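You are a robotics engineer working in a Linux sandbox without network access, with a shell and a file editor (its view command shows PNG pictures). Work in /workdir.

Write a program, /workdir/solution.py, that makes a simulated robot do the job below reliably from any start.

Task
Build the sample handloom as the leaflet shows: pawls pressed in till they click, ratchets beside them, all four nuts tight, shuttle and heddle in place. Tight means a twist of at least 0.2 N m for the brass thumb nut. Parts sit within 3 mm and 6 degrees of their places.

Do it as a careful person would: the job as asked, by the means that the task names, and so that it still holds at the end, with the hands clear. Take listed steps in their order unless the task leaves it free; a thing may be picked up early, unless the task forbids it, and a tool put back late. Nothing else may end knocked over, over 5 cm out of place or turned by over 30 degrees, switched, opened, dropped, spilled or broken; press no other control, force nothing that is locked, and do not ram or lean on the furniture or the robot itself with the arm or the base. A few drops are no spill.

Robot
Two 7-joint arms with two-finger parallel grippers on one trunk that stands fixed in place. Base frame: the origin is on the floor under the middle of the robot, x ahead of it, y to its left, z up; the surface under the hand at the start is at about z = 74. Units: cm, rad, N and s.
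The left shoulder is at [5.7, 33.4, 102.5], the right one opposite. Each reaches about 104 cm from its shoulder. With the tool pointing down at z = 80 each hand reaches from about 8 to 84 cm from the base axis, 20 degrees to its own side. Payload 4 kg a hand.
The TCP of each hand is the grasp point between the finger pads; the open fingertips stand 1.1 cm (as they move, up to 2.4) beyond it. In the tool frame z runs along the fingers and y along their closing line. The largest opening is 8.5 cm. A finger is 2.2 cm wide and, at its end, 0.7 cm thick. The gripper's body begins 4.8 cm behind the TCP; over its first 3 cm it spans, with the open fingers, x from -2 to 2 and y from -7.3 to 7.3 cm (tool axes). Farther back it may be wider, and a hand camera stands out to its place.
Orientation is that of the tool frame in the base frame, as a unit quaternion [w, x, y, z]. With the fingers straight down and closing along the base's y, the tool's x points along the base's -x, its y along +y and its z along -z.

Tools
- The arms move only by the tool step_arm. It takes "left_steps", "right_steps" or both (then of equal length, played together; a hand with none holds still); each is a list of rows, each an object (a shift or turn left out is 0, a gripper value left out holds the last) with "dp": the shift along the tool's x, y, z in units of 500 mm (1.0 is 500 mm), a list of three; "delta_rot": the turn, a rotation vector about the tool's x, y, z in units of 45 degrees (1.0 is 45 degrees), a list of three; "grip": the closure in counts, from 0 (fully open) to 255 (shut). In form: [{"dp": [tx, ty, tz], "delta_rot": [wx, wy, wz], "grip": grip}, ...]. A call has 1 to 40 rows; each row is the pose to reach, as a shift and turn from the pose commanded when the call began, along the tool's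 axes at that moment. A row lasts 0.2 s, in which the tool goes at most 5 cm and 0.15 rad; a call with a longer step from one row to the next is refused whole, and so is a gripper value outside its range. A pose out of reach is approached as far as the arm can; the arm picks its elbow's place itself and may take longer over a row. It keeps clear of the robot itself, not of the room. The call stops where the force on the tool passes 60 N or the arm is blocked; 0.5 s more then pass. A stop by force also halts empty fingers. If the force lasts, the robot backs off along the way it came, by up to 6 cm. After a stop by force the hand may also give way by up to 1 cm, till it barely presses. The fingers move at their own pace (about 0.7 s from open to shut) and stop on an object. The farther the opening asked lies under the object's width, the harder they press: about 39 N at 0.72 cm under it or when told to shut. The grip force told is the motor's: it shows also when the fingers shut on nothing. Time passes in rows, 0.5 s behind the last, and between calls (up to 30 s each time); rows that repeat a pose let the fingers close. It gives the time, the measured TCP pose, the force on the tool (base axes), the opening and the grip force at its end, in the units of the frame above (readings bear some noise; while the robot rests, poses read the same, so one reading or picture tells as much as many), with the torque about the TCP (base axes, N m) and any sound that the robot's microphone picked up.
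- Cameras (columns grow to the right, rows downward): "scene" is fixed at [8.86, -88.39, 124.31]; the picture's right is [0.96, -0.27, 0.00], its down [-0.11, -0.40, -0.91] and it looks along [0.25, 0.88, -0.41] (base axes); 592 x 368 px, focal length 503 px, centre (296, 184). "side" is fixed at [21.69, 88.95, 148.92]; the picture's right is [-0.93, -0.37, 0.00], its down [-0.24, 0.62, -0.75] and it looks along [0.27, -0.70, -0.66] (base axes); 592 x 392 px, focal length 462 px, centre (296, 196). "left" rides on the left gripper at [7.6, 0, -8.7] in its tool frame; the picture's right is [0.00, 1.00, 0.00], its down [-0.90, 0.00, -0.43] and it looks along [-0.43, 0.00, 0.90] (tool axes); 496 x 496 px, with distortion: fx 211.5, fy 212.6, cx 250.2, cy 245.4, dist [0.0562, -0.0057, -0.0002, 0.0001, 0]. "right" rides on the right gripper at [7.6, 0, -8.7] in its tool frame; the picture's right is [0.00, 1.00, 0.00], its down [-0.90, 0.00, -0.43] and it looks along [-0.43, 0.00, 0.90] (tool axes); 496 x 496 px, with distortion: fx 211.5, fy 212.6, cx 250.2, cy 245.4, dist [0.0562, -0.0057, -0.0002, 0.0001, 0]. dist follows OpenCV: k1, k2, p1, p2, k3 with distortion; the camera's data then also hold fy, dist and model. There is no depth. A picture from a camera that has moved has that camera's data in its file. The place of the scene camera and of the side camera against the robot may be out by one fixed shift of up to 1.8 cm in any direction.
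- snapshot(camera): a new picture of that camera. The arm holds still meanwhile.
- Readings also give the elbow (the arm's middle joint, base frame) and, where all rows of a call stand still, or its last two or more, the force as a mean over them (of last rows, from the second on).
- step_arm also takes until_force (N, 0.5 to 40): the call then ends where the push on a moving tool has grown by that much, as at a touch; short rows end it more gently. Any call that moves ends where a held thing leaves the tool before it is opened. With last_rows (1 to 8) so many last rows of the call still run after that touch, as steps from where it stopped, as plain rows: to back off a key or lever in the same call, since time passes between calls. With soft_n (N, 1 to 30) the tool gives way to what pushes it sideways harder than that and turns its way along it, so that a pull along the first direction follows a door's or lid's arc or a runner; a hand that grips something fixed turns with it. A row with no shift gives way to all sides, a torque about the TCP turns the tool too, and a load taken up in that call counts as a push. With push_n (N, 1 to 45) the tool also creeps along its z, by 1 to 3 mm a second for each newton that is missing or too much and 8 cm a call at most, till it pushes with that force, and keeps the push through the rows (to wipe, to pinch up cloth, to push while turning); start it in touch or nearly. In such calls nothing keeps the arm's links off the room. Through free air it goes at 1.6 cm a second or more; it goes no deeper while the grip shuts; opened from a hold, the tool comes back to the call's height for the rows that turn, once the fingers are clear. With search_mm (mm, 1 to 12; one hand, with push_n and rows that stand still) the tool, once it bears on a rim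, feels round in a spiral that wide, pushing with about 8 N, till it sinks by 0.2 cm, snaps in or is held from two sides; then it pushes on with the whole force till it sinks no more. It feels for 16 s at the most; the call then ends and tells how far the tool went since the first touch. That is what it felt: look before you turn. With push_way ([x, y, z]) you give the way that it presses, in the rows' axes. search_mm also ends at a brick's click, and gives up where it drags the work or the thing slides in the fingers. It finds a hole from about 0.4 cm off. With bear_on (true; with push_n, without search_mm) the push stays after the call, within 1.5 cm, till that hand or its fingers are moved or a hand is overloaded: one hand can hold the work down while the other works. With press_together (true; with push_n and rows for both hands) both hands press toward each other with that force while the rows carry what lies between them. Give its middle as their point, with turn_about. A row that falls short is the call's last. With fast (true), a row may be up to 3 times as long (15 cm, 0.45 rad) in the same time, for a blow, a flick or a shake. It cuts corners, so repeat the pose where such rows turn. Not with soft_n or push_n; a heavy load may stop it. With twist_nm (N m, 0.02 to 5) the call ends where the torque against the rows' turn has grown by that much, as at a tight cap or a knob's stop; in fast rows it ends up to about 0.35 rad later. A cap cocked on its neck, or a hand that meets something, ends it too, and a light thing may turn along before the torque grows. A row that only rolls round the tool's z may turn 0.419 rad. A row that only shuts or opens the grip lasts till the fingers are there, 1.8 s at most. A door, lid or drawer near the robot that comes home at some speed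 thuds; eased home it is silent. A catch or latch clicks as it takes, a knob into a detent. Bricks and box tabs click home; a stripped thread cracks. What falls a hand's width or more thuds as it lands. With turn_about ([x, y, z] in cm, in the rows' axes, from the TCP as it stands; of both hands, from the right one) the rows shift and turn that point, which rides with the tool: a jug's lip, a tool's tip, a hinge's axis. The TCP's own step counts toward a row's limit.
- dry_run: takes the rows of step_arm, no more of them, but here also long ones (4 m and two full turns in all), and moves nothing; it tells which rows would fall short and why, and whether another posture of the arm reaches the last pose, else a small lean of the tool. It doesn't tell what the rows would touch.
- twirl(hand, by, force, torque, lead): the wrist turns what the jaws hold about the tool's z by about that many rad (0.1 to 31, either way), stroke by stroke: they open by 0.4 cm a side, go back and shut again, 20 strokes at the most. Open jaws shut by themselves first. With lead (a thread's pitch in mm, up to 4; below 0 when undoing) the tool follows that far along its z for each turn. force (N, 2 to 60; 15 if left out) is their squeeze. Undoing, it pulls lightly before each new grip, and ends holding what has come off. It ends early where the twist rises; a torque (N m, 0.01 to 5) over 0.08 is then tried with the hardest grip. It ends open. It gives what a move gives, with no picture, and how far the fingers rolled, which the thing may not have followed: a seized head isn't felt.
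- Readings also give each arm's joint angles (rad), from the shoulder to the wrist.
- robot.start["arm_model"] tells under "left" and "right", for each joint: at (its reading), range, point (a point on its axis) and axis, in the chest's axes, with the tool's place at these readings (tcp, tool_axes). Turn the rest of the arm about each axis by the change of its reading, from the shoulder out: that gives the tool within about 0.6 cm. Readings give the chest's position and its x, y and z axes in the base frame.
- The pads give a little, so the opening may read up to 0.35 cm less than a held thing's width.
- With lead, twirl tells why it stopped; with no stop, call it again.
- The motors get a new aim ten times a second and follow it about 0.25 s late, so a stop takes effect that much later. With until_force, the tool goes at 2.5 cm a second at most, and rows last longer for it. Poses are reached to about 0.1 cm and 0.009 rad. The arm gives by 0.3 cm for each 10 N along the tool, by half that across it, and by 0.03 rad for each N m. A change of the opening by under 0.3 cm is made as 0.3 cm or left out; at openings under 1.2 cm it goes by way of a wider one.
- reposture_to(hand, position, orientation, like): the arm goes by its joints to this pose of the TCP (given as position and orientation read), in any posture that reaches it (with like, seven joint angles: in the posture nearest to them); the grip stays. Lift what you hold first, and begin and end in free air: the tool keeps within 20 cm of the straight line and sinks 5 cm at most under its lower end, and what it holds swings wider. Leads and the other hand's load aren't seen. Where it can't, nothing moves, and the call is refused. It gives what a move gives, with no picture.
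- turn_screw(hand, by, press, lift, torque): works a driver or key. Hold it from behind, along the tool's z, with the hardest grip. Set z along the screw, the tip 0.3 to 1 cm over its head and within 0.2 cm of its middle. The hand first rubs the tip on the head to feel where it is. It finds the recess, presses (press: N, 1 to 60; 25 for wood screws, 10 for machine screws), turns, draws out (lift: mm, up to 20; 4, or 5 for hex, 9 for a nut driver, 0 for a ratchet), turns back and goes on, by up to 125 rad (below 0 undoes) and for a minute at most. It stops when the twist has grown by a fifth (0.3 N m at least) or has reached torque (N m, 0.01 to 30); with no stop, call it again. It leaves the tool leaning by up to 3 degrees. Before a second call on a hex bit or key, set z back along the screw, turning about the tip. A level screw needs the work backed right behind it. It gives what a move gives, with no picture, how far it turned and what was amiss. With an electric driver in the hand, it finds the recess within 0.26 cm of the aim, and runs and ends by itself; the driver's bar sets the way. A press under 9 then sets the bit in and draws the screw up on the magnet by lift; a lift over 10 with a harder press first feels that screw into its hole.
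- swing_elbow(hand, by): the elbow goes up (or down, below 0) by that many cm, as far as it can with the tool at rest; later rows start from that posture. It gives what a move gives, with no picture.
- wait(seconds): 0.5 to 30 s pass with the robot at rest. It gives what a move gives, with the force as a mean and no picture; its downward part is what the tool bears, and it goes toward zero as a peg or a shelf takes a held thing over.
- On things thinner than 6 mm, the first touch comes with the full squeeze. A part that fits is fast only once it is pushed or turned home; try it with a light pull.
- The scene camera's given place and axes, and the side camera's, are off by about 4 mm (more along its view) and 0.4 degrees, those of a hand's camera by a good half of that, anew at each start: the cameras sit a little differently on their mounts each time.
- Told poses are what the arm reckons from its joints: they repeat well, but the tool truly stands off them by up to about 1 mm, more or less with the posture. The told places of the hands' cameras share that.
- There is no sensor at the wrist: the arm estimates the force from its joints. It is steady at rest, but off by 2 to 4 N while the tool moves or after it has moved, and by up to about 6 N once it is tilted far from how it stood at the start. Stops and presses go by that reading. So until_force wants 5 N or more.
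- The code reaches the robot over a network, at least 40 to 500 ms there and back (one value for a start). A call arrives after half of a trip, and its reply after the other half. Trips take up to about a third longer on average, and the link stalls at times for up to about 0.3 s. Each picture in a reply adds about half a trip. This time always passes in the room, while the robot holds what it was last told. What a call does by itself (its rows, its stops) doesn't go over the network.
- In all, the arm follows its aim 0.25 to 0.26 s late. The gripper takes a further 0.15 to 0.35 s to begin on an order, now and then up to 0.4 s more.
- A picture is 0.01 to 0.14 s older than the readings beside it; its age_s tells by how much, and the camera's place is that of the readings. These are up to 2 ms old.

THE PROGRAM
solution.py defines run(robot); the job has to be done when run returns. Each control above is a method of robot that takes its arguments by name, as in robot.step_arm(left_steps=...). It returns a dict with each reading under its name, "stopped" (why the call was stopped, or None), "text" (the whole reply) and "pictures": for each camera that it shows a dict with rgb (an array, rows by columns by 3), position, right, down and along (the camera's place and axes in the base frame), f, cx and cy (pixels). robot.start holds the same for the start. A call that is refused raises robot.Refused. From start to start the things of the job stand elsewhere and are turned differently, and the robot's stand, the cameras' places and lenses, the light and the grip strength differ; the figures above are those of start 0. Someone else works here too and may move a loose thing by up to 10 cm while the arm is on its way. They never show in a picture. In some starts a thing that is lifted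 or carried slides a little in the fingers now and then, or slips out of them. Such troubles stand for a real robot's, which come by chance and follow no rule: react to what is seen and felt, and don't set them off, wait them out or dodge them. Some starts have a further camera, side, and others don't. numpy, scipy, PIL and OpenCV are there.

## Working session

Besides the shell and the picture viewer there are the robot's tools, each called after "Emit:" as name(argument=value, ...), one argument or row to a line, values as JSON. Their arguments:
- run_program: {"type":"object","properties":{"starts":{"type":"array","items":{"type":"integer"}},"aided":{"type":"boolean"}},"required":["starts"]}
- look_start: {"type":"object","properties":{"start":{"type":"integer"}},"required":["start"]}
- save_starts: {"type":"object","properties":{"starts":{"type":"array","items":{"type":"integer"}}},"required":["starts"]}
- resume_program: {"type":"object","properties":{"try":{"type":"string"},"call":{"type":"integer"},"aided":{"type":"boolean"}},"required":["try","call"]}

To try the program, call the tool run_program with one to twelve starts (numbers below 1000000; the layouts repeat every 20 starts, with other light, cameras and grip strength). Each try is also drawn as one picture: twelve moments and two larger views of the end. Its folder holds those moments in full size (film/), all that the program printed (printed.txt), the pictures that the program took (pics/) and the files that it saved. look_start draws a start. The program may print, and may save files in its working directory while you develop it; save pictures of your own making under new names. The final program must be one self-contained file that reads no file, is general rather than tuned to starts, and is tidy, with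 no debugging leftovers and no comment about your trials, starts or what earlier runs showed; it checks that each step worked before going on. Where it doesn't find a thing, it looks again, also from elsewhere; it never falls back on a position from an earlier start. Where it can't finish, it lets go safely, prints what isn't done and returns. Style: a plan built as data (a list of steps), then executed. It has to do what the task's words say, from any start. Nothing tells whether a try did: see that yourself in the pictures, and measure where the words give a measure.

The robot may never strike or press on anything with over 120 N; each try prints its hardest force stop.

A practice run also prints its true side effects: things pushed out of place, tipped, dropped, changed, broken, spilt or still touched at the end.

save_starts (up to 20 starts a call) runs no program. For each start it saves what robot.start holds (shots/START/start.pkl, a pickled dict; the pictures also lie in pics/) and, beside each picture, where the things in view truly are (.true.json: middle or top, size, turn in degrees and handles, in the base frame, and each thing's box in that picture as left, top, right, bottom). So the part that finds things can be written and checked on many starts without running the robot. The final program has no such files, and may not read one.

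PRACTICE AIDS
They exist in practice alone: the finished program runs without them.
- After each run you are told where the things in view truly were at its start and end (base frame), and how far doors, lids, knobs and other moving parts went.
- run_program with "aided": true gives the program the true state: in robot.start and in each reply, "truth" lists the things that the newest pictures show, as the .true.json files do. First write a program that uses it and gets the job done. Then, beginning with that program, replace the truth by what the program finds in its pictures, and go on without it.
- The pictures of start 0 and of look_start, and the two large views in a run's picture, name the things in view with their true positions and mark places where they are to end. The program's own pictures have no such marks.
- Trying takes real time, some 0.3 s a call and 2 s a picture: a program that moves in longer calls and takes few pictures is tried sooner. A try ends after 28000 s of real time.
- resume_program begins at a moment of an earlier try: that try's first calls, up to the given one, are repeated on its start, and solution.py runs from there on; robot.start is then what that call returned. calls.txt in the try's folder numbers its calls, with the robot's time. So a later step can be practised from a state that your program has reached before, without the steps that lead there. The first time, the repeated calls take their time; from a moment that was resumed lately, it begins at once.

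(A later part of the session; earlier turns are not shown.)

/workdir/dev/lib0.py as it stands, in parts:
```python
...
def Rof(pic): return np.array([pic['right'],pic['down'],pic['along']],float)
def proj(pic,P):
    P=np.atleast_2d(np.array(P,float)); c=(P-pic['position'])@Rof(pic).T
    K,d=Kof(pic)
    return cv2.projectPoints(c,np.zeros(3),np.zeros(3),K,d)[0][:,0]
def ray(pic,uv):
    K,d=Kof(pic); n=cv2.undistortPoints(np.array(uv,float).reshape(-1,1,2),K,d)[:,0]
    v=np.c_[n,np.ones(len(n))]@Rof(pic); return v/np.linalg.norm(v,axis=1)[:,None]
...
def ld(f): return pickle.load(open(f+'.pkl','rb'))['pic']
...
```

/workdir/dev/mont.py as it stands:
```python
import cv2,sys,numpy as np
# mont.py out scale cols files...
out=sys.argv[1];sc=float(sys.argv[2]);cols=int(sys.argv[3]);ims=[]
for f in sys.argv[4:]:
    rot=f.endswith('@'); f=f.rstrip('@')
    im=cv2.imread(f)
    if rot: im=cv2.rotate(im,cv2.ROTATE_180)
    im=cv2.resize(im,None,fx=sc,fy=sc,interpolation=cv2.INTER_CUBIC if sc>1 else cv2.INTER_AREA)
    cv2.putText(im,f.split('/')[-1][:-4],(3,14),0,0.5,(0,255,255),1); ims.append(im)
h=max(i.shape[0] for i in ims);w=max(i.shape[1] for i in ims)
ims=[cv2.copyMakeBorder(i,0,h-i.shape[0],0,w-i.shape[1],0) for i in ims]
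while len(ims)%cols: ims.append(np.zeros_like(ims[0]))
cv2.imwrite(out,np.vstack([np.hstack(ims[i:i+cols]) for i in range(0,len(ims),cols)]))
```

```bash
cd /workdir; cat > dev/ba.py <<'E'
import sys,glob; sys.path.insert(0,'dev')
from lib0 import *
from scipy.optimize import least_squares
def corrected(pic,x):
    q=dict(pic); R=Rof(pic); q['position']=np.array(pic['position'])+x[3:]@R
    R2=Rot.from_rotvec(x[:3]).as_matrix().T@R; q['right'],q['down'],q['along']=R2; return q
def calib(files):
    P=[ld(f[:-4]) for f in files]; sift=cv2.SIFT_create(contrastThreshold=0.015); F=[]
    mask=np.full((496,496),255,np.uint8); mask[270:,:180]=0;mask[270:,320:]=0;mask[385:]=0
    for p in P:
        g=cv2.resize(cv2.cvtColor(p['rgb'],cv2.COLOR_RGB2GRAY),None,fx=2,fy=2,interpolation=cv2.INTER_CUBIC)
        k,d=sift.detectAndCompute(g,cv2.resize(mask,None,fx=2,fy=2,interpolation=0)); F.append(((np.array([a.pt for a in k])-0.25+0.5)/2-0.5,d))
    bf=cv2.BFMatcher(); M=[]
    for i in range(len(P)):
        for j in range(i):
            b=np.linalg.norm(np.array(P[i]['position'])-P[j]['position'])
            if b<3 or b>30: continue
            m=[a for a,b in bf.knnMatch(F[i][1],F[j][1],k=2) if a.distance<0.65*b.distance]
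            if len(m)<6: continue
            M.append((i,j,F[i][0][[a.queryIdx for a in m]],F[j][0][[a.trainIdx for a in m]]))
    def res(x):
        Q=[corrected(p,x) for p in P]; r=[]
        for i,j,a,b in M:
            va,vb=ray(Q[i],a),ray(Q[j],b); t=Q[j]['position']-Q[i]['position'];t/=np.linalg.norm(t)
            r.append(211*np.einsum('ij,ij->i',np.cross(va,t),vb)/np.sqrt((np.cross(va,t)**2).sum(1)+(np.cross(vb,t)**2).sum(1)))
        return np.concatenate(r)
    x=np.zeros(6)
    for fs in (2,0.7,0.3): x=least_squares(res,x,loss='cauchy',f_scale=fs).x
    r=res(x); print(len(r),np.median(abs(res(np.zeros(6)))),np.median(abs(r)),np.degrees(x[:3]).round(2),x[3:].round(3)); return x
if __name__=='__main__':
    out={}
    for h in 'lr': out[h]=calib(sorted(glob.glob(f'runs/005_start7/{h}[0-9]*.pkl')))
    out['r0']=calib(sorted(glob.glob('runs/004_start0/r0*.pkl')+glob.glob('runs/004_start0/leaf*.pkl')+glob.glob('runs/003_start0/*.pkl')))
    pickle.dump(out,open('dev/cal7.pkl','wb'))
E
time python3 dev/ba.py;  python3 dev/mont.py v/a.png 1.2 3 runs/005_start7/l{12,13,15,17,20,21}.png@;python3 dev/mont.py v/b.png 1.2 3 runs/005_start7/r{34,36,37,38,41,42}.png@
```

```text
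7423 3.9504394180832563 3.905040269972414 [-0.15  0.05 -0.1 ] [-0.011 -0.036 -0.145]
2169 0.5735107253293428 0.25802607102623565 [-0.13  0.05  0.21] [0.006 0.099 0.255]
25775 0.5989566386877584 0.3013744673056639 [-0.14  0.18 -0.12] [3.25  0.217 0.413]
real	0m40.484s
user	1m10.858s
sys	0m1.186s
```

View /workdir/v/a.png

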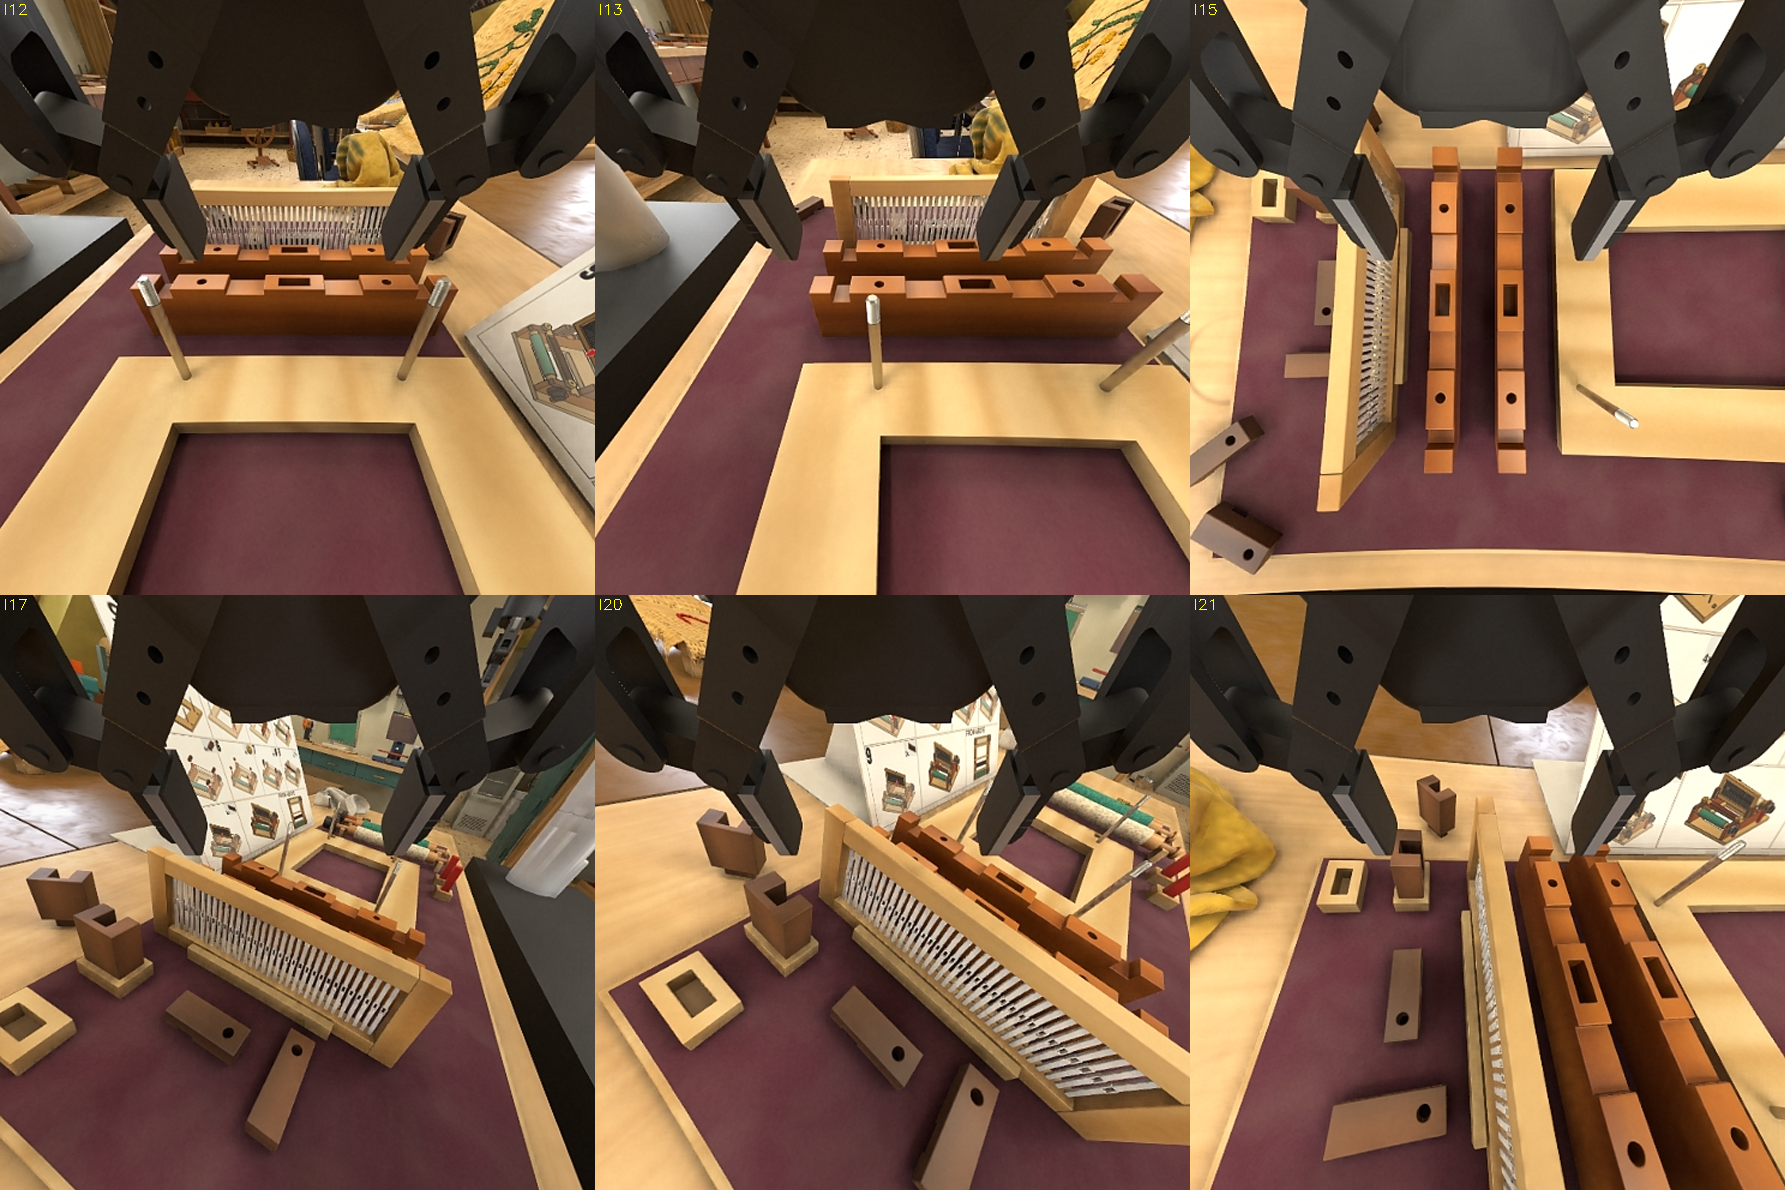

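View /workdir/v/b.png

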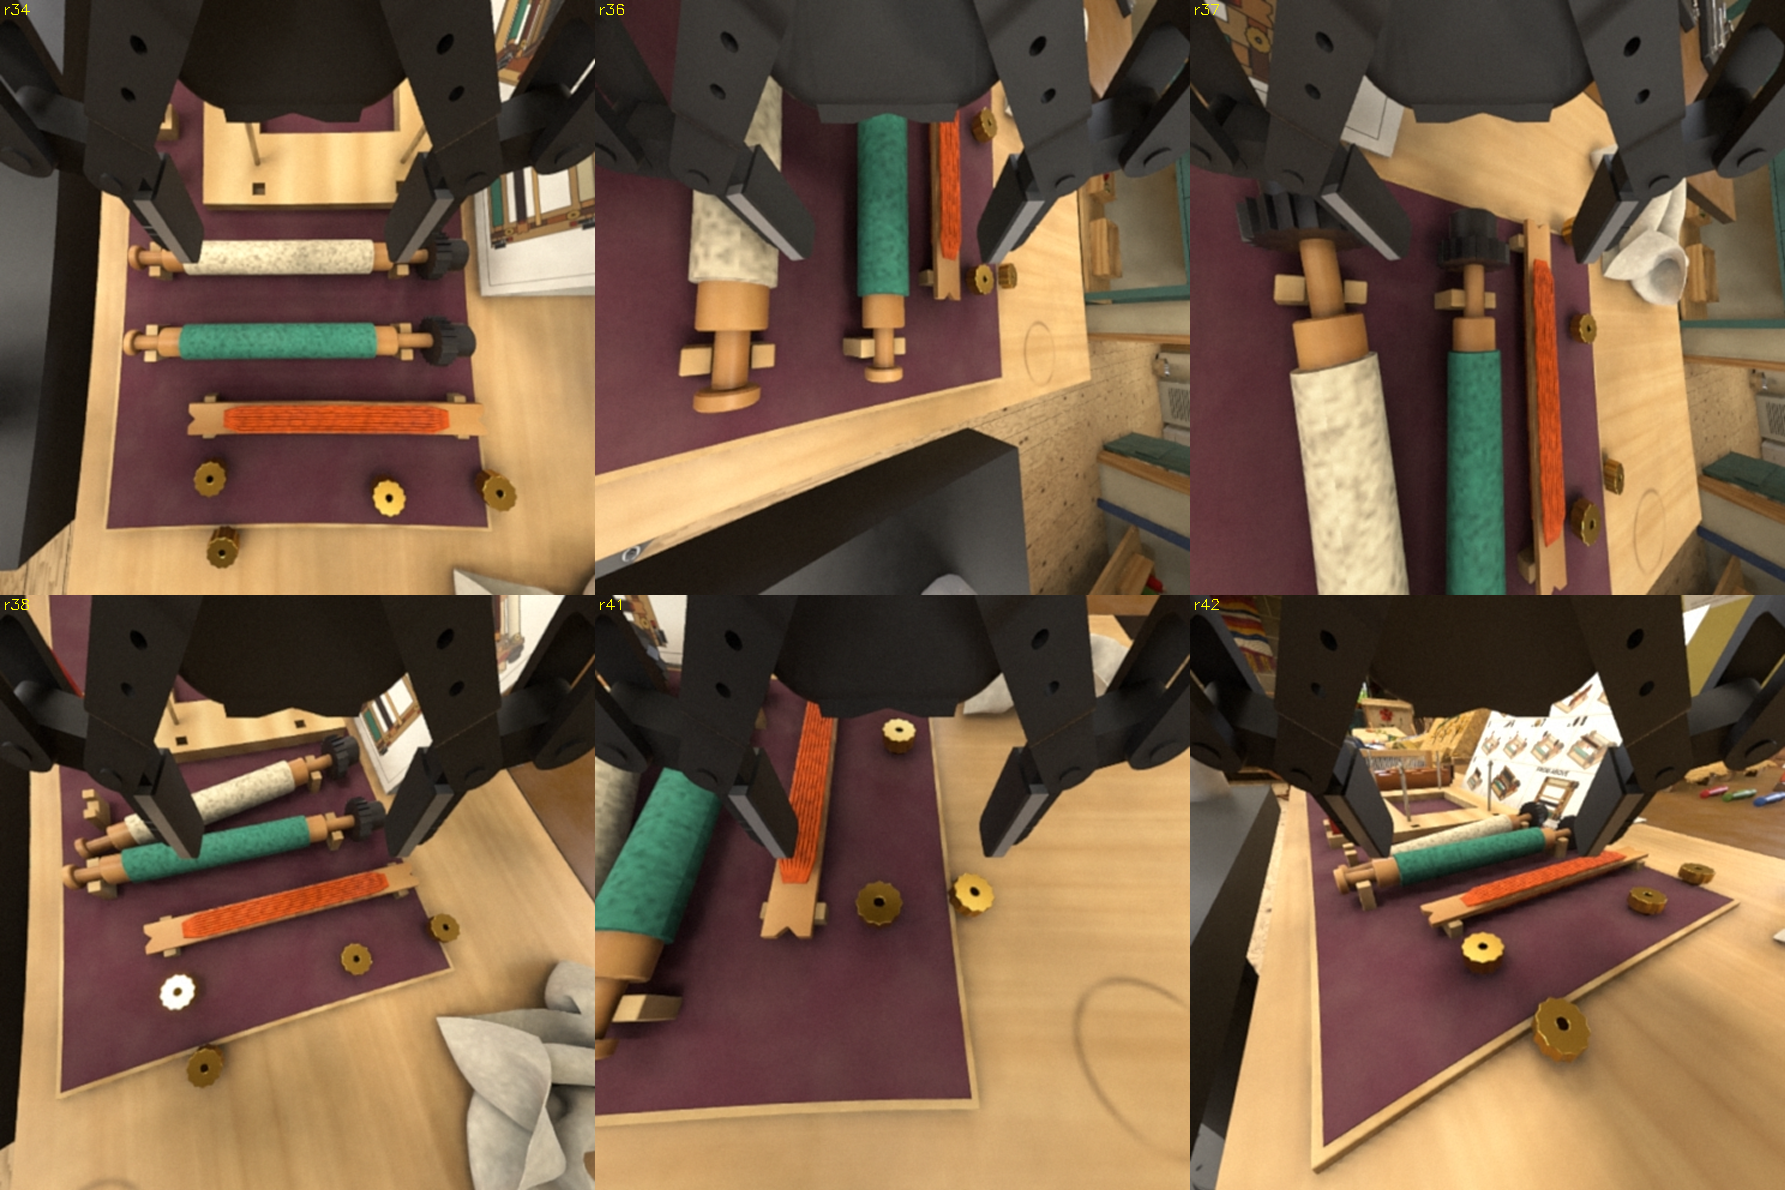

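```bash
cd /workdir; cat > dev/ortho.py <<'E'
import sys; sys.path.insert(0,'dev')
from lib0 import *
def ortho(pic,o,u,v,nu,nv,S=40,grid=1):
    # image right = u, image up = v, centred on o
    a=(np.arange(int(nu*S))+0.5)/S-nu/2;b=nv/2-(np.arange(int(nv*S))+0.5)/S
    A,B=np.meshgrid(a,b);W=np.array(o,float)+A[...,None]*np.array(u,float)+B[...,None]*np.array(v,float)
    uv=proj(pic,W.reshape(-1,3)).reshape(*A.shape,2).astype(np.float32)
    im=cv2.remap(pic['rgb'],uv[...,0],uv[...,1],cv2.INTER_CUBIC)[...,::-1].copy()
    for k in range(-int(nu/2),int(nu/2)+1):
        x=int((k+nu/2)*S); cv2.line(im,(x,0),(x,8),(0,255,255),1);cv2.putText(im,str(k),(x-6,20),0,0.35,(0,255,255),1)
        for j in range(-int(nv/2),int(nv/2)+1): im[min(int((nv/2-j)*S),len(im)-1),max(x-1,0):x+2]=(0,255,0)
    for j in range(-int(nv/2),int(nv/2)+1): cv2.putText(im,str(j),(2,int((nv/2-j)*S)+4),0,0.35,(0,255,255),1)
    return im
E
python3 - <<'E'
import sys; sys.path.insert(0,'dev')
from ortho import *
from ba import corrected
P=ld('runs/005_start7/l01');print(P['position'])
a=ortho(P,[44.5,-1,76.3],[0,-1,0],[1,0,0],32,28,28)
P=ld('runs/005_start7/l15');b=ortho(P,[44.5,20,79.8],[1,0,0],[0,1,0],28,4,32)
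P=ld('runs/005_start7/l12');c=ortho(P,[44.5,19,77.3],[1,0,0],[0,0,1],28,7,32)
P=ld('runs/005_start7/r34');d=ortho(P,[41.2,-26.6,77.2],[1,0,0],[0,1,0],32,6,28);e=ortho(P,[44.5,-33.5,76.4],[1,0,0],[0,1,0],28,4,32)
r=np.vstack([b,c,d,e]);r=cv2.copyMakeBorder(r,0,len(a)-len(r),0,0,0)
cv2.imwrite('v/a.png',np.hstack([a,r]))
im=cv2.imread('shots/8/pics/000_scene.png')[20:170,240:400];im2=cv2.imread('shots/0/pics/000_scene.png')[0:150,340:500]
cv2.imwrite('v/b.png',cv2.resize(np.hstack([im,im2]),None,fx=3.5,fy=3.5,interpolation=cv2.INTER_CUBIC))
E
```

```text
[ 38.21  -0.93 103.91]
```

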